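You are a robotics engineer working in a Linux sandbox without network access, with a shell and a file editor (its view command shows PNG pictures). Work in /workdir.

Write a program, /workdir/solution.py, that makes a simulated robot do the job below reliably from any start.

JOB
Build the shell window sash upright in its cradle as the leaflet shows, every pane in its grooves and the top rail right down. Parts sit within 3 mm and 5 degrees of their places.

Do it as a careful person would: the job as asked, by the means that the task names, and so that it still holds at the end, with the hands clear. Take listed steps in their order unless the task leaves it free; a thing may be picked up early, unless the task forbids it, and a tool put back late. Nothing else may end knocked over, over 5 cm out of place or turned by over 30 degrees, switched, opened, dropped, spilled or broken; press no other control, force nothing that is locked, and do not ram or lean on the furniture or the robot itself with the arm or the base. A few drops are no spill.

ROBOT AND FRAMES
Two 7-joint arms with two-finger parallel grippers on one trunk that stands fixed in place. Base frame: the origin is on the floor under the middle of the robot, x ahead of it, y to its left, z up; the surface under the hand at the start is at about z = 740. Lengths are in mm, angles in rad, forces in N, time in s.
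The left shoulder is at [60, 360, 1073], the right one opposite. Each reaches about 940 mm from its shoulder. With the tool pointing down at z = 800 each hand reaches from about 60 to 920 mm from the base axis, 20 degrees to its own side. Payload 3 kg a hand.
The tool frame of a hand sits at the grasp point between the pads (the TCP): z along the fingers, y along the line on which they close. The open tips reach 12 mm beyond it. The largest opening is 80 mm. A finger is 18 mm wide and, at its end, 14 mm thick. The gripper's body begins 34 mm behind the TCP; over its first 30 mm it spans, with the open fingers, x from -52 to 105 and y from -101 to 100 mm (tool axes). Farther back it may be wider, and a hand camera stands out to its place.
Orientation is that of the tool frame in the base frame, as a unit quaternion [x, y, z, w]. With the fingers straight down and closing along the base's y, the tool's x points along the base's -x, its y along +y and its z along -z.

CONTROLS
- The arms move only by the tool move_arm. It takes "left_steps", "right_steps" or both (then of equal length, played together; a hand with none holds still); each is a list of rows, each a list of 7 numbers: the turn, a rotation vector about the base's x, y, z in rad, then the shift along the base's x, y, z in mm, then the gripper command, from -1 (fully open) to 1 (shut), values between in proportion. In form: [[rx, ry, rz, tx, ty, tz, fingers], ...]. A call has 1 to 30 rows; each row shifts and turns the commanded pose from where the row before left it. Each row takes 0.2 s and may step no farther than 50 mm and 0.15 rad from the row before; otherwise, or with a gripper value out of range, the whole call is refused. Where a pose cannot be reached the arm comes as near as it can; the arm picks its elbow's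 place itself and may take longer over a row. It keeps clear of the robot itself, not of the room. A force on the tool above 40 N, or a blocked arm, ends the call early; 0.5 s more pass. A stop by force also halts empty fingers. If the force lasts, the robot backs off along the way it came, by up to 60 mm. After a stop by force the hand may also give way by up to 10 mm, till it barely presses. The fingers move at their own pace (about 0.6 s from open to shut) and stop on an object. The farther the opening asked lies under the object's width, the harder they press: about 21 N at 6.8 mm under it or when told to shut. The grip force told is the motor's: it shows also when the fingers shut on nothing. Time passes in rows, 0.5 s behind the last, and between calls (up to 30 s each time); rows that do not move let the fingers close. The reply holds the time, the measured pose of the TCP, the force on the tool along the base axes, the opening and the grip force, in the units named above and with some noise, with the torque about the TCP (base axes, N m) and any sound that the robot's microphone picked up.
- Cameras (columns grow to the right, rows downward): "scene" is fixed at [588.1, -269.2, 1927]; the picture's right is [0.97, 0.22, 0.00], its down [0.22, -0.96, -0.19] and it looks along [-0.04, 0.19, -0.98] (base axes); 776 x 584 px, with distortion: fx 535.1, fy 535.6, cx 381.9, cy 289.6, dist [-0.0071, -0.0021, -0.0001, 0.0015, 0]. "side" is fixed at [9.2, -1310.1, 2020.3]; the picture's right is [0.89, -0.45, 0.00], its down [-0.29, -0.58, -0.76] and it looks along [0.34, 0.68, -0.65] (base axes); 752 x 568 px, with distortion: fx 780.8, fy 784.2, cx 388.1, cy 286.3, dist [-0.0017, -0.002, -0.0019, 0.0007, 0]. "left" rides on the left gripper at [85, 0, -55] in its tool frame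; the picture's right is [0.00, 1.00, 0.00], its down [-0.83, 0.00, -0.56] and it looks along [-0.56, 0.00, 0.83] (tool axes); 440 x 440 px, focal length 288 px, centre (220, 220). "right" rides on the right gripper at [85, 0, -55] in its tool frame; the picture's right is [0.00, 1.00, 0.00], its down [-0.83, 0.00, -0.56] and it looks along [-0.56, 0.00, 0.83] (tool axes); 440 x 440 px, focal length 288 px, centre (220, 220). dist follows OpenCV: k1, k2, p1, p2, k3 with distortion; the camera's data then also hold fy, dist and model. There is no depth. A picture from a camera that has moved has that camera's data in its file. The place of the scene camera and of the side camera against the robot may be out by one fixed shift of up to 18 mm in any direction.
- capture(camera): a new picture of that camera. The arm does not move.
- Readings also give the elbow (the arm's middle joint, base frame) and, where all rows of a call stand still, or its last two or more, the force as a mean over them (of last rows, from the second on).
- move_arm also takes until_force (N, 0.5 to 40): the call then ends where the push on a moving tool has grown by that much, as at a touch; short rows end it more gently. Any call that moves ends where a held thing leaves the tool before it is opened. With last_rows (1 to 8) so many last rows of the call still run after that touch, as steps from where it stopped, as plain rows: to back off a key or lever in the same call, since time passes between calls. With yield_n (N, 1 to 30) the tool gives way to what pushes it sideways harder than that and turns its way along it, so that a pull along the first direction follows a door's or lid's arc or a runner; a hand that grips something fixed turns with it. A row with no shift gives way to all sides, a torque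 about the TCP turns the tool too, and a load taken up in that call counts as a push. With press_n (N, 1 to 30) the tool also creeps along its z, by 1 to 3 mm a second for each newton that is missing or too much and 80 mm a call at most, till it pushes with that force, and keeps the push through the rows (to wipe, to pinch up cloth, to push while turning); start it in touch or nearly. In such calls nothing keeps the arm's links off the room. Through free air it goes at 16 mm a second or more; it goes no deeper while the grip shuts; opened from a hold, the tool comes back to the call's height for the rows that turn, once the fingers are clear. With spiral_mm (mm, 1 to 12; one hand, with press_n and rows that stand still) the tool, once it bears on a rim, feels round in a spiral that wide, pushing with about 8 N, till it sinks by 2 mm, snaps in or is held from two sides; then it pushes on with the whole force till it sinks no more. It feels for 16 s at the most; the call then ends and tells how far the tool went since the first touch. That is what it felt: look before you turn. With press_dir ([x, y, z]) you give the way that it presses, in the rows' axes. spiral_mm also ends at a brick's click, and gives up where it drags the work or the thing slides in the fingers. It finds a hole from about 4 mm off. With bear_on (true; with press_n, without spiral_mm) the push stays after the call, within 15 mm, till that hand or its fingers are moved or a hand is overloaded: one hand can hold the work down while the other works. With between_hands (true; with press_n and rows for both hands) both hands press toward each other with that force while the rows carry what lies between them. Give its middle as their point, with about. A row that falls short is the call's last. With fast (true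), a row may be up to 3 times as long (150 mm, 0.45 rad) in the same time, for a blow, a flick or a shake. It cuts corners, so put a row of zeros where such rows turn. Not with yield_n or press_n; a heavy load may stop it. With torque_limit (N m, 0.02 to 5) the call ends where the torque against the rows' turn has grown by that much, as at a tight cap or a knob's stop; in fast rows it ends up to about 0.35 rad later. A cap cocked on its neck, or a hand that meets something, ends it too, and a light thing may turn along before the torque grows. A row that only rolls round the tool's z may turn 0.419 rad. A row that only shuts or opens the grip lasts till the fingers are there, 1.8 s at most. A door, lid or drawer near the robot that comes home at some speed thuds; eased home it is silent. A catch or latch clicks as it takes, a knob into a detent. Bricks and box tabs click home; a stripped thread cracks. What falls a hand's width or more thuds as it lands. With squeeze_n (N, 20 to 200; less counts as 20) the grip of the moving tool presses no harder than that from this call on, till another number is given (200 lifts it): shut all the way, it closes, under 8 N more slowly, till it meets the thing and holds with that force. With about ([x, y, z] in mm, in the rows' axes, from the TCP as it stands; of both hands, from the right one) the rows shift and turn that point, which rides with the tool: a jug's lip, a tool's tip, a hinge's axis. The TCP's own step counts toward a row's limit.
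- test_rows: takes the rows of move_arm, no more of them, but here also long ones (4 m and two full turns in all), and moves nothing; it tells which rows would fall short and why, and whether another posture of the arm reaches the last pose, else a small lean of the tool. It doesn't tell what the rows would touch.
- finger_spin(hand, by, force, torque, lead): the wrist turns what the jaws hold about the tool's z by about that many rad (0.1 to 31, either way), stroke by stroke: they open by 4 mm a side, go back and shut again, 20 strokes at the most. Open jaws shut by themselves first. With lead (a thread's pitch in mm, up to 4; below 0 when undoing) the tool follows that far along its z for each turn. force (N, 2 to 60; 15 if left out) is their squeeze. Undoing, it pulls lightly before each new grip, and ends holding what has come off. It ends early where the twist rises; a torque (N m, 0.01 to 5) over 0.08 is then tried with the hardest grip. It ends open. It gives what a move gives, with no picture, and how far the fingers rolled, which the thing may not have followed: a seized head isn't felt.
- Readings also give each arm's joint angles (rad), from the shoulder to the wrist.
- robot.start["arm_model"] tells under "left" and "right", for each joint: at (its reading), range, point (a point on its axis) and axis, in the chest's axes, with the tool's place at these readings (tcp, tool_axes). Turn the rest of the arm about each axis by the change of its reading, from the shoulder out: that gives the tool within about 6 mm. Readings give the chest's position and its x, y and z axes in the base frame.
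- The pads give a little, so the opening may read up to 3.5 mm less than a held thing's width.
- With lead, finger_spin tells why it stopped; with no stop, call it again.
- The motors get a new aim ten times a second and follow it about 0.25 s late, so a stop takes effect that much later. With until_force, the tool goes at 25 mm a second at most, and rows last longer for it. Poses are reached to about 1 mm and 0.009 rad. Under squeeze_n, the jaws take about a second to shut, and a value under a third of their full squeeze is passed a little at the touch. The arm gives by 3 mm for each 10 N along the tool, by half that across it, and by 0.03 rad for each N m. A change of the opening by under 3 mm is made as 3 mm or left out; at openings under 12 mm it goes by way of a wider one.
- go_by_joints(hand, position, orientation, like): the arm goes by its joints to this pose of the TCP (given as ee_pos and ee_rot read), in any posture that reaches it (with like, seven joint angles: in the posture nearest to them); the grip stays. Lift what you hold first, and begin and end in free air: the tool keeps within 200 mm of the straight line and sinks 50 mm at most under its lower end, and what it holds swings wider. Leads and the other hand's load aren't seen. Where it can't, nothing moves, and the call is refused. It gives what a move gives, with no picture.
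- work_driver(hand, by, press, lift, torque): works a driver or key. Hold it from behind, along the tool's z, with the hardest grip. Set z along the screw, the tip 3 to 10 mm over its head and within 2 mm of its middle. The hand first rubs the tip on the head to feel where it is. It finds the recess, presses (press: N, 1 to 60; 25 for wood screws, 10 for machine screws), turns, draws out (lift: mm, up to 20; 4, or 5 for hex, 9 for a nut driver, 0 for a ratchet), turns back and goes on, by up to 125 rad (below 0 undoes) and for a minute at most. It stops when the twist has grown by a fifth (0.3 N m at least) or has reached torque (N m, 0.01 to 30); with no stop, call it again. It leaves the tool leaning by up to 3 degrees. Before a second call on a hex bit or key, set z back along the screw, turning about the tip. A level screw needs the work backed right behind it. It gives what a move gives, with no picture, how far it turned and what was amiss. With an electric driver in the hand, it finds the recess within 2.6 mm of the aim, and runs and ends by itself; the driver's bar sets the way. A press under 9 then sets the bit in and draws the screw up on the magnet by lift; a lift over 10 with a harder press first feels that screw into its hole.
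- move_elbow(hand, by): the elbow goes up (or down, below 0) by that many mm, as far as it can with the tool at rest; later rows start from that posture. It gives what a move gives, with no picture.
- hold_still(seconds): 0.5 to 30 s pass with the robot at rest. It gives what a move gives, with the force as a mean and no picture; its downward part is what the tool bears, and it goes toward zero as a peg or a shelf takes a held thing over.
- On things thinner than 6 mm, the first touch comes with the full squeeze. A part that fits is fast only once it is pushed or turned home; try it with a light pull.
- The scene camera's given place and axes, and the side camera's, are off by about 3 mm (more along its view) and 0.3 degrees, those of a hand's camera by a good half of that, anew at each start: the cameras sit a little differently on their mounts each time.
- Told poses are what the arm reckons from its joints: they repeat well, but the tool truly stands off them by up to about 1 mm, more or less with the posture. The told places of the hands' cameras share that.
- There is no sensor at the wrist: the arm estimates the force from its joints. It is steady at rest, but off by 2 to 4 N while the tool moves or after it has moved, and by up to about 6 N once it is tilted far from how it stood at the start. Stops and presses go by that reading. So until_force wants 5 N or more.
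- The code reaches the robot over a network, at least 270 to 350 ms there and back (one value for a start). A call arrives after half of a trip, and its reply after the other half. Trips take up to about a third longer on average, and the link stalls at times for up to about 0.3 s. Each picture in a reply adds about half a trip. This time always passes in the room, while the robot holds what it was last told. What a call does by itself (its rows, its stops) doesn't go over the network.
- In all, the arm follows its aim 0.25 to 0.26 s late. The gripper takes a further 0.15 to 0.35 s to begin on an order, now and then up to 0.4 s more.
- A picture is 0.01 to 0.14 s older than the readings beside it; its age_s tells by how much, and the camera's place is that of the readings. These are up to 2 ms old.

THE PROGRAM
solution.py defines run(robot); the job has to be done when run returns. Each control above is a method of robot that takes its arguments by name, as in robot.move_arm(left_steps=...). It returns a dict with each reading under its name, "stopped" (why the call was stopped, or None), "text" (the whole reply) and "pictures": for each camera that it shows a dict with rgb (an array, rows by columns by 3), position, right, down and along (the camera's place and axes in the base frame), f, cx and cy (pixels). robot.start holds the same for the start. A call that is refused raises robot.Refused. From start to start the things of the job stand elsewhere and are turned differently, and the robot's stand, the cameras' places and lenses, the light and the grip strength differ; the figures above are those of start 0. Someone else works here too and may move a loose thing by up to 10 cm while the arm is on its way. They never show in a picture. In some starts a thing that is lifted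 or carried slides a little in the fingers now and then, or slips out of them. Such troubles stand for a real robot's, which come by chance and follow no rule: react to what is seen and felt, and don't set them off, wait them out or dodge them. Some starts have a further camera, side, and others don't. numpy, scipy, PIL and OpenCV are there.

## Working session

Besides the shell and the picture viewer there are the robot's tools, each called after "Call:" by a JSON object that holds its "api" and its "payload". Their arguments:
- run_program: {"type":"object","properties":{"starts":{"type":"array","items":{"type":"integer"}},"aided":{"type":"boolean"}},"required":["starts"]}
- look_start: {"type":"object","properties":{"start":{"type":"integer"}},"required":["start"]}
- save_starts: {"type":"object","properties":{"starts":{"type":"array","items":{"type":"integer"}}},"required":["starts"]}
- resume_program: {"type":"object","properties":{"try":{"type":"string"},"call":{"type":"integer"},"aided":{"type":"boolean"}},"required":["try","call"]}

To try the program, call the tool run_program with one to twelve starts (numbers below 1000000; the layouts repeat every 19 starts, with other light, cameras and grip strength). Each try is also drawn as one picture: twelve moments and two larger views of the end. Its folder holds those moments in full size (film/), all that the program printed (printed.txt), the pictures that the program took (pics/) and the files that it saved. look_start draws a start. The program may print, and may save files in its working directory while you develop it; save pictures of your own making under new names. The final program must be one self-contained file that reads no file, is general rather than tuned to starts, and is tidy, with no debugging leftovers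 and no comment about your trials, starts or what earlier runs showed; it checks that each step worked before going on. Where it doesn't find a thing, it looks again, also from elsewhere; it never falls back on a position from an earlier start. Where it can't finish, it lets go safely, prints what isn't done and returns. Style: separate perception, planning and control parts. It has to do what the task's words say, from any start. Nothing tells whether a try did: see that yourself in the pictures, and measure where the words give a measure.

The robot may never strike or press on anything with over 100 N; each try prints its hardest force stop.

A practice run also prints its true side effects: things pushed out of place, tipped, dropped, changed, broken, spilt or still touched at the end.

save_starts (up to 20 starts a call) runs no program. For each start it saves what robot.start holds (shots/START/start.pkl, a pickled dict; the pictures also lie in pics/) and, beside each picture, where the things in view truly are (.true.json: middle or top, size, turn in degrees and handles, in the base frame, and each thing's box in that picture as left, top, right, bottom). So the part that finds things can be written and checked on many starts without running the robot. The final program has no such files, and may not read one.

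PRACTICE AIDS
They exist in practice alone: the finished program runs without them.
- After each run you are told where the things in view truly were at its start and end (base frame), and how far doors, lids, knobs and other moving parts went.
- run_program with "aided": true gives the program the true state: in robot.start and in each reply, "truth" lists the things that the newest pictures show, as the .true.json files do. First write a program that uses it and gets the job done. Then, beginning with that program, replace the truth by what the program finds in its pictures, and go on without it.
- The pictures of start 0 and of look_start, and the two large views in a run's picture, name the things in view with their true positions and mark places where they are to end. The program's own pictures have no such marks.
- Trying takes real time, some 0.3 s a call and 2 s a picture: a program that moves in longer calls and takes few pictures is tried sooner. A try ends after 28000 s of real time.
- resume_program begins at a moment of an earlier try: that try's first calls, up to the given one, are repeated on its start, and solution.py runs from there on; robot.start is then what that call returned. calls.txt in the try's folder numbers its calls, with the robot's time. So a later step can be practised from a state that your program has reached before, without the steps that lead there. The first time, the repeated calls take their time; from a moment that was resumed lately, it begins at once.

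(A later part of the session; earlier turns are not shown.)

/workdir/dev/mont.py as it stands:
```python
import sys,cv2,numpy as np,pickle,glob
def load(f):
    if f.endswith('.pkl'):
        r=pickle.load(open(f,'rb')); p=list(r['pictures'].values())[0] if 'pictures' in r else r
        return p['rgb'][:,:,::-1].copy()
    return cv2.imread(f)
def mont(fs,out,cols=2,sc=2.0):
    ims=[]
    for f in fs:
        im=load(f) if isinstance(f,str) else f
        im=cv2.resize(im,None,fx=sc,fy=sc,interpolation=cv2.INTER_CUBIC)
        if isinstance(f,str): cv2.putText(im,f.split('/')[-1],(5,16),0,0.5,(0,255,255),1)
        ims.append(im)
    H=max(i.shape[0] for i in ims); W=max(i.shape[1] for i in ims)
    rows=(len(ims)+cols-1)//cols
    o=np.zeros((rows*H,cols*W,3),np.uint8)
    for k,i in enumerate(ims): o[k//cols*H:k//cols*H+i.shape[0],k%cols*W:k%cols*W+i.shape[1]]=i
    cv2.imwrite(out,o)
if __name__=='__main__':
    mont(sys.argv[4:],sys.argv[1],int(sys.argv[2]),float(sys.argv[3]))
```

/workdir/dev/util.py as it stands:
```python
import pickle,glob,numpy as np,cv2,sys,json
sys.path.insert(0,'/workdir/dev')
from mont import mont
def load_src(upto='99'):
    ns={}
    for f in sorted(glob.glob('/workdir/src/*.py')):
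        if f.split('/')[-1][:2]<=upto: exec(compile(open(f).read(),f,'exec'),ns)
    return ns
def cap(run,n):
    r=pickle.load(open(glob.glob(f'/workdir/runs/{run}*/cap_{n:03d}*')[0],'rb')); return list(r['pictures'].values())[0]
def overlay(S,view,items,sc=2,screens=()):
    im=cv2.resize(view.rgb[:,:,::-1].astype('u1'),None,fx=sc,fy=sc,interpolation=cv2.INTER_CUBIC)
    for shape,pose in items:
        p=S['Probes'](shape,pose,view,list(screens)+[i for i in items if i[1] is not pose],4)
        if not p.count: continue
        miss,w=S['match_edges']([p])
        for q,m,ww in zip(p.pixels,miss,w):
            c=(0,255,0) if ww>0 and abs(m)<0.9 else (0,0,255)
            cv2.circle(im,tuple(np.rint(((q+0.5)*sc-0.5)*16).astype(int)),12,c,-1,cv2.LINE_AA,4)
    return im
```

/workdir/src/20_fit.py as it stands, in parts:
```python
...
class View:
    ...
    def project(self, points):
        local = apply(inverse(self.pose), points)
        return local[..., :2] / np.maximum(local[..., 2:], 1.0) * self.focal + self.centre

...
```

View /workdir/runs/007_start4/film.png

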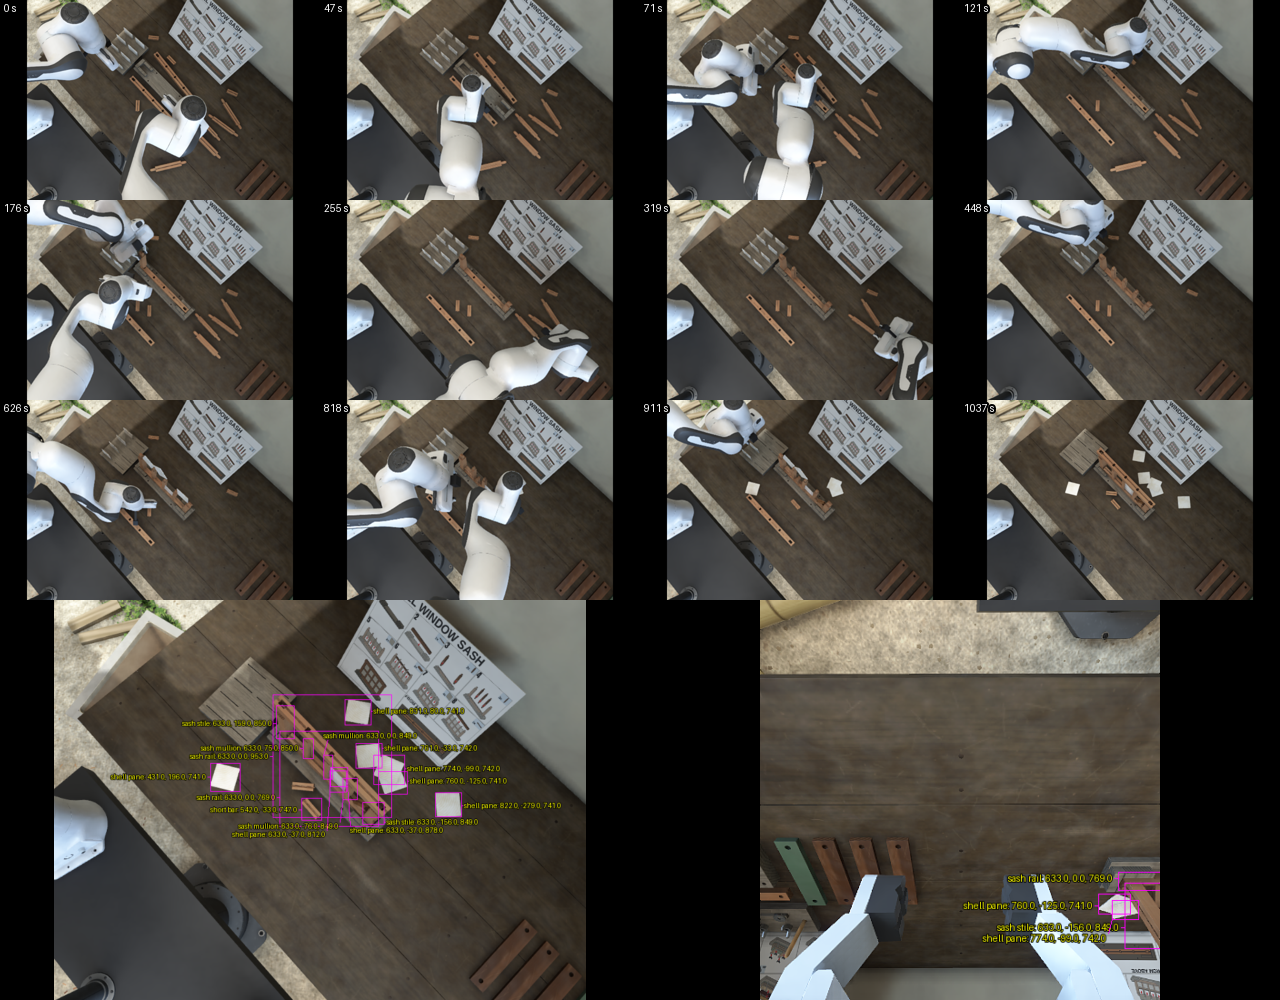

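```bash
cd /workdir && grep -E "==|feel 12|held_pose|truth" runs/007_start4/log.txt | awk -F'[][ ]' '$2>181' | grep -vE "fit_lying|look_closer|fit_held" | cut -c1-130; cat > dev/ev.py <<'EOF'
from util import *
def events(run):
    f=open(glob.glob(f'/workdir/runs/{run}*/events.pkl')[0],'rb'); out=[]
    try:
        while True: out.append(pickle.load(f))
    except EOFError: return out
def pic(E,n):
    return next(list(e[4]['pictures'].values())[0] for e in E if e[0]==n and e[1]=='call')
def crop(S,p,point,half=60,sc=4):
    v=S['View'](p); c=v.project(np.array(point,float)); 
    M=np.array([[sc,0,half*sc-c[0]*sc],[0,sc,half*sc-c[1]*sc]]); im=cv2.warpAffine(p['rgb'][:,:,::-1].copy(),M,(2*half*sc,2*half*sc),flags=cv2.INTER_CUBIC)
    return im[::-1,::-1].copy() if p['down'][2]>0 else im
EOF
cd dev; python -c "
from ev import *
S=load_src(); E=events('007')
mont([crop(S,pic(E,n),(633,114,920),90,3) for n in (196,203)]+[crop(S,pic(E,181),(633,76,915),45,6)],'../v/a.png',3,1)"
```

```text
[196 t469]  fit held_pose pane 0.88/49 [-0.4  0.4 -1.1] [-0.4  0.   0. ]  truth-fit [ 0.8 -1.   1.1]
[200 t476]  feel 12 [-0.4 -0.8 66.4] [-0.  -0.4  0.2] F [-0.5, 0.1, -0.5]
[203 t479] == lower pane 2 left from [650.9 266.8 779. ] tilt 0 cost 17.0 lift 68.0 open 27 cpu 18
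[216 t508]  fit held_pose pane 0.90/50 [-0.3 -0.1 -0.6] [-0.6  0.  -0. ]  truth-fit [ 0.4 -0.1  0.5]
[220 t513]  feel 12 [ 1.3 -1.4 95.4] [ 0.1 -0.3  0. ] F [1.1, -4.3, 0.7]
[223 t517] == lower pane 3 left from [595.1 262.8 779. ] tilt 0 cost 17.0 lift 68.0 open 27 cpu 19
[236 t547]  fit held_pose pane 0.88/51 [-0.2 -0.6 -0.3] [-0.5  0.  -0. ]  truth-fit [ 0.5 -1.1  1. ]
[240 t557]  feel 12 [ 0.3 -0.7 25.1] [ 0.2 -0.   0. ] F [0.5, -0.1, 2.0]
[243 t560]  fit build_in pane 0.00/0 [0. 0. 0.] [0. 0. 0.]  truth-fit [ 0.1 -1.6  0.3]
[243 t560] == lower pane 4 right from [539.2 258.7 779. ] tilt 0 cost 17.0 lift 68.0 open 27 cpu 20
[256 t594]  fit held_pose pane 0.88/48 [-0.2  0.4 -0.2] [0.3 0.  0. ]  truth-fit [0.2 0.6 0.1]
[260 t600]  feel 12 [ 0.2  0.  67.8] [0. 0. 0.] F [-0.5, -0.3, -0.9]
[263 t604] == short bar 1 left from [465.8  27.8 746.9] tilt 0 cost 14.2 lift 52.0 open 46 cpu 20
[278 t640]  fit held_pose bar 0.33/92 [-0.7 -0.2 -1.3] [ 0. -0. -0.] 
[282 t649]  feel 12 [0.8 0.  0.4] [ 0.2 -0.1 -0. ] F [-1.2, -0.5, -1.3]
[285 t652] == short bar 2 left from [798.5 257.8 747.1] tilt 0 cost 13.9 lift 54.0 open 46 cpu 21
[299 t682]  fit held_pose bar 0.89/93 [ 0.9 -0.2  0.4] [-0.1  0.   0.1] 
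[303 t690]  feel 12 [ 0.3 -0.8  4.6] [ 0.4 -0.3  0.1] F [-2.1, -2.4, 9.1]
[306 t694] == short bar 3 left from [492.5 -34.8 747. ] tilt 0 cost 14.7 lift 54.0 open 46 cpu 22
[322 t732]  fit held_pose bar 0.78/98 [ 0.9 -0.3  0.3] [0. 0. 0.]  truth-fit [ 0.   0.9 -0.4]
[326 t740]  feel 12 [ 0.8 -1.  19.7] [-0.2  0.1 -0.1] F [0.8, -0.3, -0.1]
[329 t743] == aside bar to [493.5   0.7 747. ] right from [ 890.3 -272.   747. ] tilt 20 cost 11.8 lift 0.0 open 80 cpu 24
[346 t785] == short bar 4 right from [493.5   0.7 747. ] tilt 0 cost 13.5 lift 54.0 open 46 cpu 24
[359 t810]  fit held_pose bar 0.35/74 [1.  0.2 1.3] [ 0.  0. -0.] 
[363 t818]  feel 12 [ 0.3 -1.  -0.2] [-0.5  0.2 -0.1] F [0.7, 0.8, 1.6]
[366 t822] == upper pane 1 left from [700.5 358.6 779. ] tilt 0 cost 0.0 lift 0.0 open 27 cpu 25
[379 t852]  fit held_pose pane 1.00/34 [-0.2  0.3 -1.2] [0.1 0.  0. ]  truth-fit [ 0.8 -1.5  1.3]
[383 t859]  feel 12 [ 0.5 -0.8 62.7] [0.4 0.2 0.2] F [-0.5, -0.2, -0.4]
[386 t862] == upper pane 2 left from [644.6 354.6 779. ] tilt 0 cost 0.0 lift 0.0 open 27 cpu 26
[399 t892]  fit held_pose pane 0.97/37 [-0.5 -0.8 -4.7] [-0.1  0.  -0. ]  truth-fit [0.5 1.  0.3]
[403 t898]  feel 12 [ 0.3 -0.1 92.5] [-0.1 -0.5 -0.1] F [0.3, -3.0, 2.3]
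[406 t901] == upper pane 3 left from [588.8 350.5 779. ] tilt 0 cost 0.0 lift 0.0 open 27 cpu 27
[417 t930]  fit held_pose pane 0.89/36 [-0.  -0.1 -0.4] [-0. -0. -0.]  truth-fit [ 0.3 -0.3 -0.3]
[421 t939]  feel 12 [ 0.4 -1.1 23.5] [0.7 0.1 0. ] F [-2.0, -1.0, 3.5]
[424 t942]  fit build_in pane 0.00/0 [0. 0. 0.] [0. 0. 0.]  truth-fit [-0.9 -2.2 -7.1]
[424 t942] == upper pane 4 left from [532.9 346.5 779. ] tilt 0 cost 0.0 lift 0.0 open 27 cpu 28
[437 t973]  fit held_pose pane 1.00/37 [ 0.1 -0.7 -0.3] [-0.2 -0.  -0. ]  truth-fit [-0.2 -0.4  0.2]
[441 t981]  feel 12 [ 0.5  0.6 63.5] [-0.7 -0.   0.3] F [-1.0, -0.9, -0.6]
[444 t984] == top rail right from [387.5   0.2 754.1] tilt 0 cost 0.0 lift 0.0 open 52 cpu 30
[458 t1014]  fit held_pose rail 0.96/398 [ 0.1  0.5 -0.5] [ 0.   0.  -0.1]  truth-fit [-0.6  0.9  0.1]
[462 t1021]  feel 12 [ 0.3 -0.7 24.2] [ 0.7 -0.   0.1] F [1.6, -1.1, 2.8]
[465 t1024]  fit build_in rail 0.42/583 [ 0.4 -0.3 13.6] [ 0.1  0.  -0.1]  truth-fit [-0.2  0.1  9.6]
```

View /workdir/v/a.png

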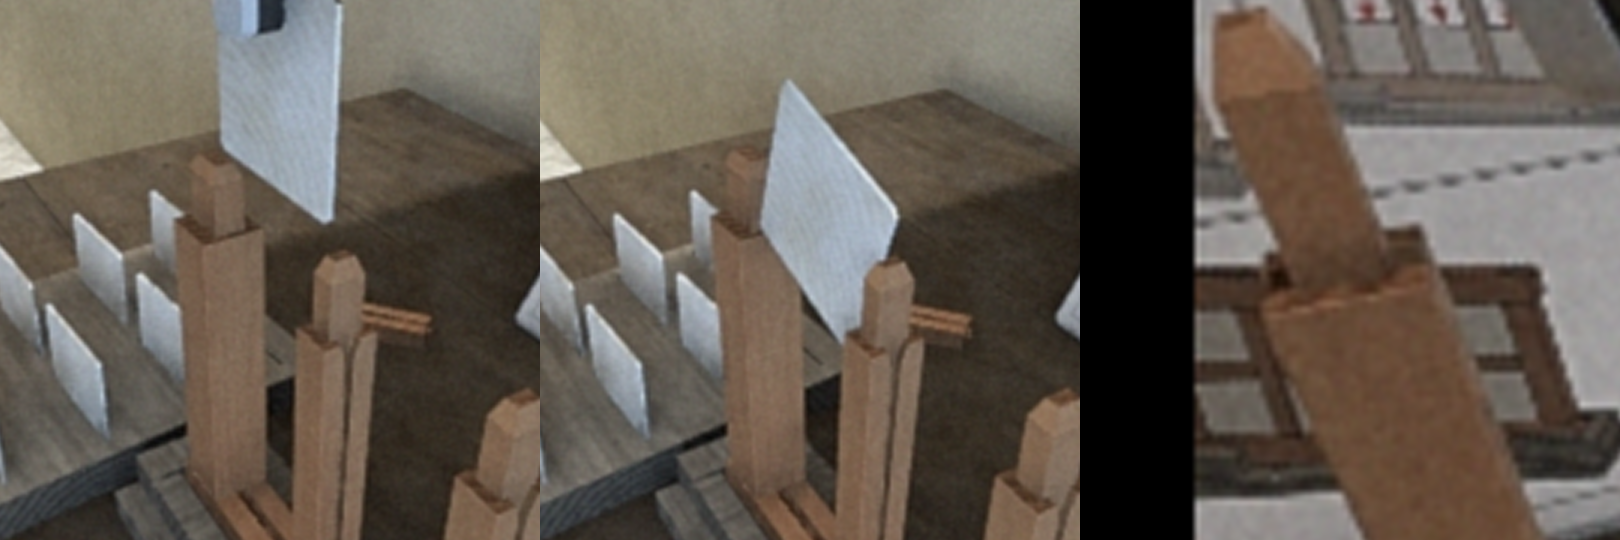

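```bash
cd /workdir/dev; python -c "
from ev import *
S=load_src(); E=events('007')
ims=[crop(S,pic(E,88),(633,157,860),90,3),crop(S,pic(E,110),(633,-157,860),90,3),crop(S,pic(E,216),(633,-157,860),90,3),crop(S,pic(E,256),(633,157,860),90,3),crop(S,pic(E,465),(633,0,900),180,1.5) if 0 else cv2.resize(pic(E,465)['rgb'][::-1,::-1,::-1],(540,540)),cv2.resize(pic(E,240+3)['rgb'][::-1,::-1,::-1],(540,540))]
mont(ims,'../v/a.png',3,1)"; ls ../runs/00[234]*/ | head -80 | tr '\n' ' '
```

```text
../runs/002_start0/: calls.txt cap_000_right.pkl cap_001_right.pkl cap_002_right.pkl cap_003_right.pkl cap_004_scene.pkl cap_005_side.pkl film film.png pics printed.txt solution.py  ../runs/003_start0/: calls.txt cap_000_right.pkl cap_001_right.pkl cap_002_right.pkl cap_003_right.pkl cap_004_right.pkl cap_005_right.pkl cap_006_right.pkl cap_007_right.pkl cap_008_right.pkl cap_009_right.pkl cap_010_right.pkl cap_011_right.pkl cap_012_right.pkl cap_013_right.pkl cap_014_left.pkl cap_015_left.pkl cap_016_left.pkl cap_017_left.pkl cap_018_left.pkl cap_019_side.pkl cap_020_left.pkl cap_021_left.pkl cap_022_right.pkl cap_023_left.pkl film film.png pics printed.txt solution.py  ../runs/004_start0/: calls.txt cap_000_right.pkl cap_001_left.pkl cap_002_right.pkl cap_003_left.pkl cap_004_right.pkl cap_005_left.pkl cap_006_right.pkl cap_007_left.pkl cap_008_right.pkl cap_009_left.pkl cap_010_right.pkl cap_011_left.pkl cap_012_left.pkl cap_013_left.pkl cap_014_left.pkl cap_015_right.pkl cap_016_right.pkl cap_017_scene.pkl film film.png pics printed.txt solution.py 
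```

View /workdir/v/a.png

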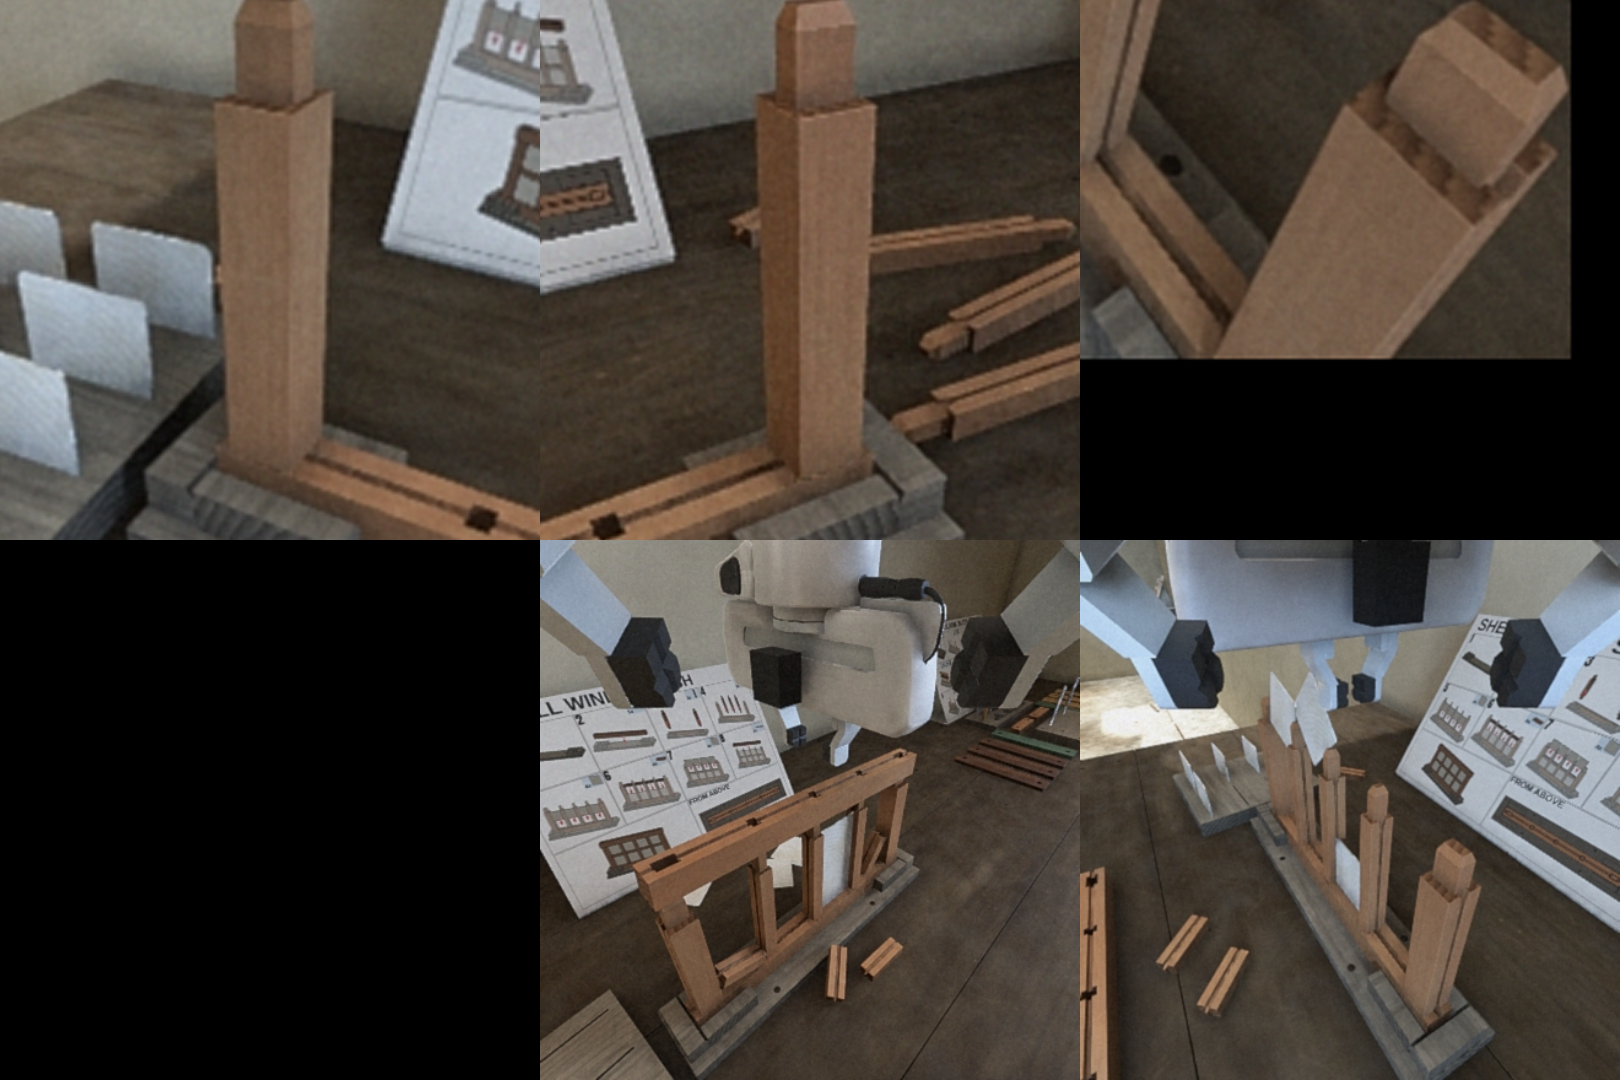

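```bash
cd /workdir && cat mk.sh && wc -l src/*.py dev/*.py && cat src/00_head.py src/10_geometry.py src/20_fit.py
```

```text
#!/bin/bash
cd /workdir; cat src/*.py > solution.py
if [ "$1" != final ]; then cat dev/hook.py >> solution.py; fi
if [ -n "$1" ] && [ "$1" != final ]; then cat "$1" >> solution.py; fi
python -m py_compile solution.py && wc -l solution.py
   19 src/00_head.py
  275 src/10_geometry.py
  190 src/20_fit.py
  172 src/21_find.py
   26 src/22_track.py
  202 src/30_arm.py
  250 src/31_plan.py
   96 src/40_hand.py
  219 src/41_job.py
   16 dev/a1.py
   69 dev/ba.py
   38 dev/base.py
   16 dev/ch.py
   17 dev/col.py
   11 dev/col2.py
   31 dev/collect.py
   12 dev/draw.py
   12 dev/ev.py
   17 dev/f1.py
   59 dev/hook.py
   41 dev/ik1.py
    9 dev/leaf.py
   19 dev/meas.py
   20 dev/mont.py
   40 dev/p1.py
   17 dev/p2.py
   11 dev/p3.py
   11 dev/sv.py
   14 dev/t1.py
   16 dev/t2.py
   46 dev/t3.py
   20 dev/util.py
 2011 total
"""Builds the shell window sash in its cradle.

The order is the leaflet's: bottom rail, stiles, mullions, lower panes, short
bars, upper panes, top rail.  Lengths are in mm, angles in rad, and a pose is
a 4 x 4 matrix.  The parts of the file:

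  geometry    poses, and the shapes of the parts and of the hand
  perception  finds things in pictures and fits their shapes to edges
  planning    arm kinematics, clearance, grips and paths
  control     moves the arms and works through the job, checking each step
"""
import functools
import itertools

import cv2
import numpy as np
from scipy.spatial import ConvexHull, cKDTree
from scipy.spatial.transform import Rotation


# =============================================================================
# Geometry
# =============================================================================

TABLE = 740.0
SIGNS = (-1, 1)
deg = np.radians
norm = np.linalg.norm


def shift(x=0.0, y=0.0, z=0.0):
    pose = np.eye(4)
    pose[:3, 3] = x, y, z
    return pose


def turn(x=0.0, y=0.0, z=0.0):
    """The pose that turns by this rotation vector."""
    pose = np.eye(4)
    pose[:3, :3] = cv2.Rodrigues(np.array([x, y, z], float))[0]
    return pose


def twist(six):
    return shift(*six[:3]) @ turn(*six[3:])


def inverse(pose):
    back = np.eye(4)
    back[:3, :3] = pose[:3, :3].T
    back[:3, 3] = -pose[:3, :3].T @ pose[:3, 3]
    return back


def apply(pose, points):
    return np.asarray(points, float) @ pose[:3, :3].T + pose[:3, 3]


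def rotvec(matrix):
    return cv2.Rodrigues(np.ascontiguousarray(matrix[:3, :3]))[0].ravel()


def difference(pose, other):
    """Shift and turn from one pose to the other, in the first one's axes."""
    step = inverse(pose) @ other
    return np.r_[step[:3, 3], rotvec(step)]


def heading(pose):
    return np.arctan2(pose[1, 0], pose[0, 0])


def wrap(angle):
    return (angle + np.pi) % (2 * np.pi) - np.pi


def raised(pose, by):
    return shift(z=by) @ pose


DOWN = np.diag([-1.0, 1.0, -1.0, 1.0])
HALF_TURN = turn(z=np.pi)


def corners(xs, ys, zs):
    return np.array(list(itertools.product(xs, ys, zs)), float)


def box(x, y, z):
    return corners((-x, x), (-y, y), (-z, z))


def chain(points):
    return list(zip(points[:-1], points[1:]))


def ring(points):
    return chain(list(points) + [points[0]])


def rectangle(xs, ys, z):
    return ring([(xs[0], ys[0], z), (xs[1], ys[0], z), (xs[1], ys[1], z), (xs[0], ys[1], z)])


def mirrored(things, axes):
    """The point lists together with their mirror images along the named axes."""
    things = [np.array(thing, float) for thing in things]
    for name in axes:
        flip = np.array([-1.0 if name == axis else 1.0 for axis in "xyz"])
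        things += [thing * flip for thing in things]
    return things


def box_edges(xs, ys, zs):
    posts = [((x, y, zs[0]), (x, y, zs[1])) for x in xs for y in ys]
    return rectangle(xs, ys, zs[0]) + rectangle(xs, ys, zs[1]) + posts


class Shape:
    """A thing as convex solids (its bulk) and line segments (its visible edges)."""

    def __init__(self, solids, edges=(), spacing=1.2):
        self.solids = [np.array(solid, float) for solid in solids]
        self.planes = [np.unique(ConvexHull(solid).equations.round(6), axis=0) for solid in self.solids]
        self.corners = np.vstack(self.solids)
        self.low, self.high = self.corners.min(0), self.corners.max(0)
        points, tangents = [np.zeros((0, 3))], [np.zeros((0, 3))]
        for start, end in np.array(edges, float):
            length = norm(end - start)
            count = max(1, int(length / spacing))
            points.append(start + np.outer((np.arange(count) + 0.5) / count, end - start))
            tangents.append(np.tile((end - start) / length, (count, 1)))
        self.points, self.tangents = np.vstack(points), np.vstack(tangents)

    @classmethod
    def joined(cls, members):
        """One shape made of several (shape, pose)."""
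        whole = cls([apply(pose, solid) for shape, pose in members for solid in shape.solids])
        whole.points = np.vstack([apply(pose, shape.points) for shape, pose in members])
        whole.tangents = np.vstack([shape.tangents @ pose[:3, :3].T for shape, pose in members])
        return whole

    def skin(self):
        """Points spread over the surface, finer on a small thing than on a large one."""
        spacing = np.clip(np.sort(self.high - self.low)[1] / 20, 4.0, 12.0)
        points = []
        for solid in self.solids:
            for a, b, c in solid[ConvexHull(solid).simplices]:
                for u in np.linspace(0, 1, int(max(norm(b - a), norm(c - a)) / spacing * 1.5) + 2):
                    points.append(np.linspace(a + u * (b - a), a + u * (c - a), int(u * norm(c - b) / spacing * 1.5) + 2))
        points = np.vstack([self.corners] + points)
        return points[np.unique(np.floor(points / spacing), axis=0, return_index=True)[1]]

    def distance(self, points):
        """About how far points, given in the shape's frame, lie outside it."""
        return np.min([(p[:, :3] @ points.T + p[:, 3:]).max(0) for p in self.planes], axis=0)

    def hides(self, eye, points):
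        """Which of the points lie behind the shape as seen from the eye."""
        hidden = np.zeros(len(points), bool)
        rays = points - eye
        for planes in self.planes:
            height = planes[:, :3] @ eye + planes[:, 3] + 0.08
            slope = rays @ planes[:, :3].T
            slope[np.abs(slope) < 1e-9] = 1e-9
            meet = -height / slope
            enter = np.where(slope < 0, meet, 0).max(1)
            leave = np.where(slope > 0, meet, 1).min(1)
            hidden |= np.maximum(enter, 0) < np.minimum(leave, 1)
        return hidden


# A wooden part's frame: x along it, y across its grooves, z out of a grooved face.
RAIL_HALF = (176.0, 13.0, 14.0)
UPRIGHT_HALF = 93.5
SHOULDER = 66.4
PANE_HALF = 33.0
SLOTS = (-157.0, -76.0, 0.0, 76.0, 157.0)


def rail_shape(mullion=76.0, stile=157.0, short=4.7, long=9.7, across=6.1, mouth=2.55):
    x, y, z = RAIL_HALF
    stops = [short, mullion - short, mullion + short, stile - long, stile + long, x]
    edges = [((0, y, z), (x, y, z)), ((x, y, 0), (x, y, z)), ((x, mouth, z), (x, y, z))]
    edges += [((a, mouth, z), (b, mouth, z)) for a, b in zip(stops[::2], stops[1::2])]
    edges += [((a, across, z), (b, across, z)) for a, b in zip([0] + stops[1:-1:2], stops[::2])]
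    edges += [((a, mouth, z), (a, across, z)) for a in stops[:-1]]
    return Shape([box(x, y, z)], mirrored(edges, "xyz"), 1.5)


def upright_shape(y, z, tenon_z, tenon_y=6.05, shoulder=SHOULDER, taper=6.0, lead=2.4, groove=1.6, flare=3.7):
    neck, tip_y, tip_z = UPRIGHT_HALF - taper, tenon_y - lead, tenon_z - lead
    edges = chain([(0, y, z), (shoulder, y, z), (shoulder, y, 0)])
    edges += chain([(0, groove, z), (shoulder - 7, groove, z), (shoulder, flare, z), (shoulder, y, z)])
    edges += chain([(shoulder, tenon_y, tenon_z), (neck, tenon_y, tenon_z), (UPRIGHT_HALF, tip_y, tip_z)])
    edges += chain([(UPRIGHT_HALF, 0, tip_z), (UPRIGHT_HALF, tip_y, tip_z), (UPRIGHT_HALF, tip_y, 0)])
    core = np.vstack([box(neck, tenon_y, tenon_z), box(UPRIGHT_HALF, tip_y, tip_z)])
    return Shape([box(shoulder, y, z), core], mirrored(edges, "xyz"))


def bar_shape(x=29.7, y=10.0, z=7.0, mouth=2.6):
    edges = chain([(0, y, z), (x, y, z), (x, y, 0)]) + chain([(0, mouth, z), (x, mouth, z), (x, y, z)])
    return Shape([box(x, y, z), box(32.6, 1.0, 3.5)], mirrored(edges, "xyz"), 0.9)


def pane_shape(half=PANE_HALF, y=0.6, clip=1.6):
    """A pane's frame: x and z along its edges, y out of its face."""
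    outline = [(0, y, half), (half - clip, y, half), (half, y, half - clip), (half, y, 0)]
    return Shape([np.vstack(mirrored([outline], "xyz"))], mirrored(chain(outline), "xyz"))


def cradle_shape(x=198.5, y=42.5, floor=15.0, top=35.0, stop=176.6, cheek=115.4, gap=13.3, outer=30.0, lead=3.0):
    """The cradle's frame: on the table under its middle, x along it."""
    edges = chain([(0, y, floor), (x, y, floor), (x, 0, floor)]) + chain([(0, y, 0), (x, y, 0), (x, 0, 0)])
    edges += [((x, y, 0), (x, y, floor))]
    edges += chain([(x, 0, top), (x, outer, top), (stop + lead, outer, top), (stop + lead, 0, top)])
    edges += rectangle((cheek, stop), (gap + lead, outer), top)
    edges += chain([(x, outer, top), (x, outer, floor), (cheek, outer, floor), (cheek, outer, top)])
    edges += chain([(cheek, outer, floor), (cheek, gap, floor), (cheek, gap, top - 5), (stop, gap, top - 5)])
    cheeks = np.vstack([corners((cheek, stop), (gap, outer), (floor, top - 5)),
                        corners((cheek, stop), (gap + lead, outer), (top,))])
    ends = np.vstack([corners((stop, x), (-outer, outer), (floor, top - 5)),
                      corners((stop + lead, x), (-outer, outer), (top,))])
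    solids = [corners((-x, x), (-y, y), (0, floor))] + mirrored([cheeks], "xy") + mirrored([ends], "x")
    return Shape(solids, mirrored(edges, "xy"), 1.5)


def rack_shape(x=90.0, y=106.0, top=20.0):
    """The rack's frame: on the table under its middle, x along its slots."""
    spans = (-x, x), (-y, y), (0, top)
    return Shape([corners(*spans)], box_edges(*spans), 2.0)


def leaflet_shape(y=210.0, foot=195.0, lean=149.0, low=9.0, top=268.0):
    """The leaflet's frame: on the table under the middle of its lower edge, x away from the robot."""
    board = [(0, -y, low), (0, y, low), (lean, y, top), (lean, -y, top)]
    solids = [np.vstack([board, np.add(board, (4, 0, -2))]), corners((0, foot), (-y, y), (0, 4))]
    return Shape(solids, ring(board), 4.0)


SHAPES = {
    "rail": rail_shape(),
    "stile": upright_shape(13.0, 13.0, 9.7),
    "mullion": upright_shape(10.0, 8.0, 4.7),
    "bar": bar_shape(),
    "pane": pane_shape(),
    "cradle": cradle_shape(),
    "rack": rack_shape(),
    "leaflet": leaflet_shape(),
}
RACK_SLOTS = [shift(x, y, 6.0 + PANE_HALF) for x in (-44, 44) for y in (-84, -28, 28, 84)]


class Thing:
    """A part or a fixture, where it is believed to be."""

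    def __init__(self, kind, pose):
        self.kind, self.shape, self.pose = kind, SHAPES[kind], pose

    @property
    def centre(self):
        return self.pose[:3, 3]


def screens_of(things, but=None):
    return [(thing.shape, thing.pose) for thing in things if thing is not but]


def finger_solids(opening):
    """Both fingers in the tool frame, a little oversized."""
    inner = opening / 2
    tip = np.vstack([corners((-9.5, 9.5), (inner, inner + 14), (-5.5, 10)), corners((-7.5, 7.5), (inner, inner + 14), (12.2,))])
    stem = np.vstack([corners((-10, 10), (inner + 6, inner + 14), (-5,)),
                      corners((-11, 11), (inner + 12, inner + 27), (-16, -36))])
    root = corners((-11, 11), (inner, inner + 27), (-21, -36))
    return mirrored([tip, stem, root], "y")


@functools.lru_cache(maxsize=None)
def fingers_shape(opening):
    return Shape(finger_solids(opening))


@functools.lru_cache(maxsize=None)
def hand_shape(opening):
    """The gripper with its fingers, its camera and the wrist behind it, in the tool frame."""
    body = np.vstack([corners((-22, 22), (-101, 101), (-34,)), corners((-33, 33), (-103, 103), (-90, -100))])
    plug = corners((-53, -27), (-17, 17), (-76, -37))
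    camera = [(x, y, z) for x, z in ((73, -61), (97, -45), (113, -66), (88, -81)) for y in (-15, 15)]
    bracket = [(x, y, z) for x, z in ((85, -64), (90, -78), (30, -97), (30, -84)) for y in (-12, 12)]
    flange = corners((-35, 35), (-92, 102), (-100, -152))
    housing = [(54 * np.cos(a), 54 * np.sin(a), z) for a in np.arange(8) * np.pi / 4 + np.pi / 8 for z in (-100, -292)]
    return Shape(finger_solids(opening) + [body, plug, camera, bracket, flange, housing])

# =============================================================================
# Perception: pictures and the fitting of shapes to their edges
# =============================================================================

CAMERA_IN_TOOL = shift(85, 0, -55) @ turn(y=-np.arctan2(0.5607, 0.828)) @ turn(z=np.pi / 2)


class View:
    """A picture, the pose of its camera, and what stands in front of the lens."""

    def __init__(self, picture, mount=np.eye(4), opening=None):
        told = np.eye(4)
        told[:3] = np.column_stack([picture[key] for key in ("right", "down", "along", "position")])
        told[:3, :3] = Rotation.from_matrix(told[:3, :3]).as_matrix()
        self.pose = told @ mount
        self.tool = told @ inverse(CAMERA_IN_TOOL)
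        self.focal = np.array([picture["f"], picture.get("fy", picture["f"])])
        self.centre = np.array([picture["cx"], picture["cy"]]) - 0.5
        self.rgb = picture["rgb"].astype(np.float32)
        self.smooth = cv2.GaussianBlur(self.rgb, (0, 0), 0.6)
        self.size = np.array(self.rgb.shape[1::-1])
        self.screens = [] if opening is None else [(fingers_shape(round(opening)), self.tool)]

    @property
    def eye(self):
        return self.pose[:3, 3]

    def project(self, points):
        local = apply(inverse(self.pose), points)
        return local[..., :2] / np.maximum(local[..., 2:], 1.0) * self.focal + self.centre

    def rays(self, pixels):
        flat = (np.asarray(pixels, float) - self.centre) / self.focal
        return np.concatenate([flat, np.ones_like(flat[..., :1])], -1) @ self.pose[:3, :3].T

    def on_level(self, pixels, z):
        rays = self.rays(pixels)
        return self.eye + rays * ((z - self.eye[2]) / np.minimum(rays[..., 2:], -1e-3))

    def sees(self, points, screens=(), border=3):
        """Which points are in the picture and behind none of the (shape, pose) screens."""
        pixels = self.project(points)
        seen = ((pixels > border) & (pixels < self.size - 1 - border)).all(1)
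        seen &= (points - self.eye) @ self.pose[:3, 2] > 10
        for shape, pose in list(screens) + self.screens:
            if seen.any():
                back = inverse(pose)
                seen[seen] = ~shape.hides(apply(back, self.eye), apply(back, points[seen]))
        return seen

    def clear(self, screens=()):
        """An image that is 0 on the screens and along the border, and rises to 1 off them."""
        mask = np.ones(self.rgb.shape[:2], np.uint8)
        for shape, pose in list(screens) + self.screens:
            for solid in shape.solids:
                solid = apply(pose, solid)
                if ((solid - self.eye) @ self.pose[:3, 2]).max() > 10:
                    outline = np.clip(self.project(solid), -20000, 20000).astype(np.int32)
                    cv2.fillConvexPoly(mask, cv2.convexHull(outline), 0)
        mask[[0, -1]] = mask[:, [0, -1]] = 0
        return np.clip((cv2.distanceTransform(mask, cv2.DIST_L2, 3) - 3) / 20, 0, 1)

    def sample(self, image, pixels):
        pixels = pixels.astype(np.float32)
        return cv2.remap(image, pixels[..., 0], pixels[..., 1], cv2.INTER_LINEAR, borderMode=cv2.BORDER_REPLICATE)


class Probes:
    """Short scans across the edges that a shape at a pose should show in a view."""

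    STEP = 0.5

    def __init__(self, shape, pose, view, screens, reach):
        points = apply(pose, shape.points)
        keep = np.flatnonzero(view.sees(points, [(shape, pose)] + list(screens)))
        pixels = view.project(points[keep])
        along = view.project(points[keep] + 0.2 * shape.tangents[keep] @ pose[:3, :3].T) - pixels
        along /= norm(along, axis=1, keepdims=True) + 1e-9
        normals = along[:, ::-1] * (1, -1)
        chosen = self.uncrowded(pixels, normals)
        self.local, self.pixels, self.normals = shape.points[keep][chosen], pixels[chosen], normals[chosen]
        self.count = len(chosen)
        self.offsets = np.arange(-reach, reach + 0.01, self.STEP)
        self.slopes = np.zeros((self.count, 6))
        self.strength = np.zeros((self.count, len(self.offsets)), np.float32)
        if self.count:
            for axis, size in enumerate((0.1, 0.1, 0.1, 0.001, 0.001, 0.001)):
                moved = view.project(apply(pose @ twist(np.eye(6)[axis] * size), self.local))
                self.slopes[:, axis] = ((moved - self.pixels) * self.normals).sum(1) / size
            self.strength = self.scan(view, along[chosen])

    @staticmethod
    def uncrowded(pixels, normals):
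        """Spread out probes that have no second edge running close beside them."""
        if not len(pixels):
            return np.zeros(0, int)
        first, second = cKDTree(pixels).query_pairs(3.0, output_type="ndarray").T
        gap = np.abs(((pixels[first] - pixels[second]) * normals[first]).sum(1))
        close = (gap > 0.8) & (gap < 2.2) & (np.abs((normals[first] * normals[second]).sum(1)) > 0.9)
        free = np.setdiff1d(np.arange(len(pixels)), np.r_[first[close], second[close]])
        return free[np.unique((pixels[free] / 2.5).astype(int), axis=0, return_index=True)[1]]

    def scan(self, view, along):
        """The relative change of colour across the edge, at each offset."""
        steps = np.arange(-2, len(self.offsets) + 2) * self.STEP + self.offsets[0]
        line = self.pixels[:, None] + steps[:, None] * self.normals[:, None]
        colour = sum(view.sample(view.smooth, line + side * along[:, None]) for side in (-1.2, 0, 1.2)) / 3
        change = norm(colour[:, 3:-1] - colour[:, 1:-3], axis=2)
        return change / (0.25 * cv2.blur(colour.mean(2), (9, 1))[:, 2:-2] + 25)


class Fit:
    """Where a shape was found, and how well the pictures bear that out."""

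    def __init__(self, pose, support=0.0, count=0, spread=None):
        self.pose, self.support, self.count, self.spread = pose, support, count, spread

    def good(self, support=0.55, count=25):
        return self.support >= support and self.count >= count


def edge_peaks(strength):
    """Edge candidates along the scans: their weights and their sub-step offsets."""
    left, middle, right = strength[:, :-2], strength[:, 1:-1], strength[:, 2:]
    nearby = cv2.dilate(strength, np.ones((1, 11), np.uint8))[:, 1:-1]
    peak = (middle > left) & (middle >= right) & (middle > 0.055) & (middle > 0.4 * nearby)
    weight = np.where(peak, middle / (middle + 0.12), 0).astype(np.float32)
    fraction = np.where(peak, 0.5 * (left - right) / np.minimum(left - 2 * middle + right, -1e-6), 0)
    return np.pad(weight, ((0, 0), (1, 1))), np.pad(fraction, ((0, 0), (1, 1)))


def best_shift(slopes, weight, sigma):
    """Searches, coarse to fine, for the change of pose that puts most probes on edges."""
    rng = np.random.default_rng(0)
    some = rng.permutation(len(slopes))[:400]
    slopes, weight = slopes[some], weight[some]
    middle, rows = weight.shape[1] // 2, np.arange(len(some))
    pixel = 1 / (np.sqrt((slopes ** 2).mean(0)) + 1e-6)
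    tries = np.vstack([np.zeros(6), rng.normal(size=(3000, 6)) * sigma * 1.3])
    for blur in (2.5, 1.6, 1.0, 0.7):
        taps = np.exp(-0.5 * (np.arange(-12, 13) * Probes.STEP / blur) ** 2)
        padded = np.pad(weight, ((0, 0), (12, 12)))
        field = np.max([tap * padded[:, k:k + weight.shape[1]] for k, tap in enumerate(taps)], axis=0)
        index = np.clip(np.rint(tries @ slopes.T / Probes.STEP).astype(int) + middle, 0, 2 * middle)
        score = field[rows, index].mean(1) - 0.002 * ((tries / (sigma + 1e-9)) ** 2).sum(1)
        best = tries[np.argsort(-score)[:60]]
        jitter = rng.normal(size=(1200, 6)) * np.minimum(0.5 * sigma, 0.5 * blur * pixel)
        tries = np.vstack([best, np.repeat(best, 20, axis=0) + jitter])
    return best[0]


def match_edges(probes):
    """The offset of the nearest edge at each probe, and its weight (0 for none)."""
    weight, fraction = edge_peaks(np.vstack([p.strength for p in probes]))
    offsets = probes[0].offsets
    pick = (weight * np.exp(-0.5 * (offsets / 1.3) ** 2)).argmax(1)
    rows = np.arange(len(pick))
    return offsets[pick] + fraction[rows, pick] * Probes.STEP, weight[rows, pick]


def fit_shape(shape, guess, sigma, views, screens=(), search=True):
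    """Fits a shape to edges.  sigma: how far off the guess may be, in its own axes (mm, degrees)."""
    sigma = np.r_[sigma[:3], deg(sigma[3:])].astype(float)

    def probe(pose, reach):
        return [Probes(shape, pose, view, screens, reach) for view in views]

    pose = guess
    probes = probe(pose, 3)
    if sum(p.count for p in probes) < 8:
        return Fit(guess)
    if search:
        swing = np.sqrt(((np.vstack([p.slopes for p in probes]) * sigma) ** 2).sum(1))
        probes = probe(pose, int(np.clip(3 * np.percentile(swing, 90), 4, 45)))
        weight = edge_peaks(np.vstack([p.strength for p in probes]))[0]
        pose = pose @ twist(best_shift(np.vstack([p.slopes for p in probes]), weight, sigma))
    prior = np.diag(1 / (sigma + 1e-6) ** 2)
    for scale in (1.2, 0.8, 0.6, 0.5, 0.5):
        probes = probe(pose, 4)
        slopes = np.vstack([p.slopes for p in probes])
        if len(slopes) < 8:
            return Fit(guess)
        miss, weight = match_edges(probes)
        trust = 0.5 * weight / (1 + (miss / scale) ** 2) ** 2
        normal = slopes.T @ (slopes * trust[:, None]) + prior
        pose = pose @ twist(np.linalg.solve(normal, slopes.T @ (trust * miss) - prior @ difference(guess, pose)))
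    support = np.mean((weight > 0) & (np.abs(miss) < 0.9))
    return Fit(pose, support, len(slopes), np.sqrt(np.diag(np.linalg.inv(normal))))
```

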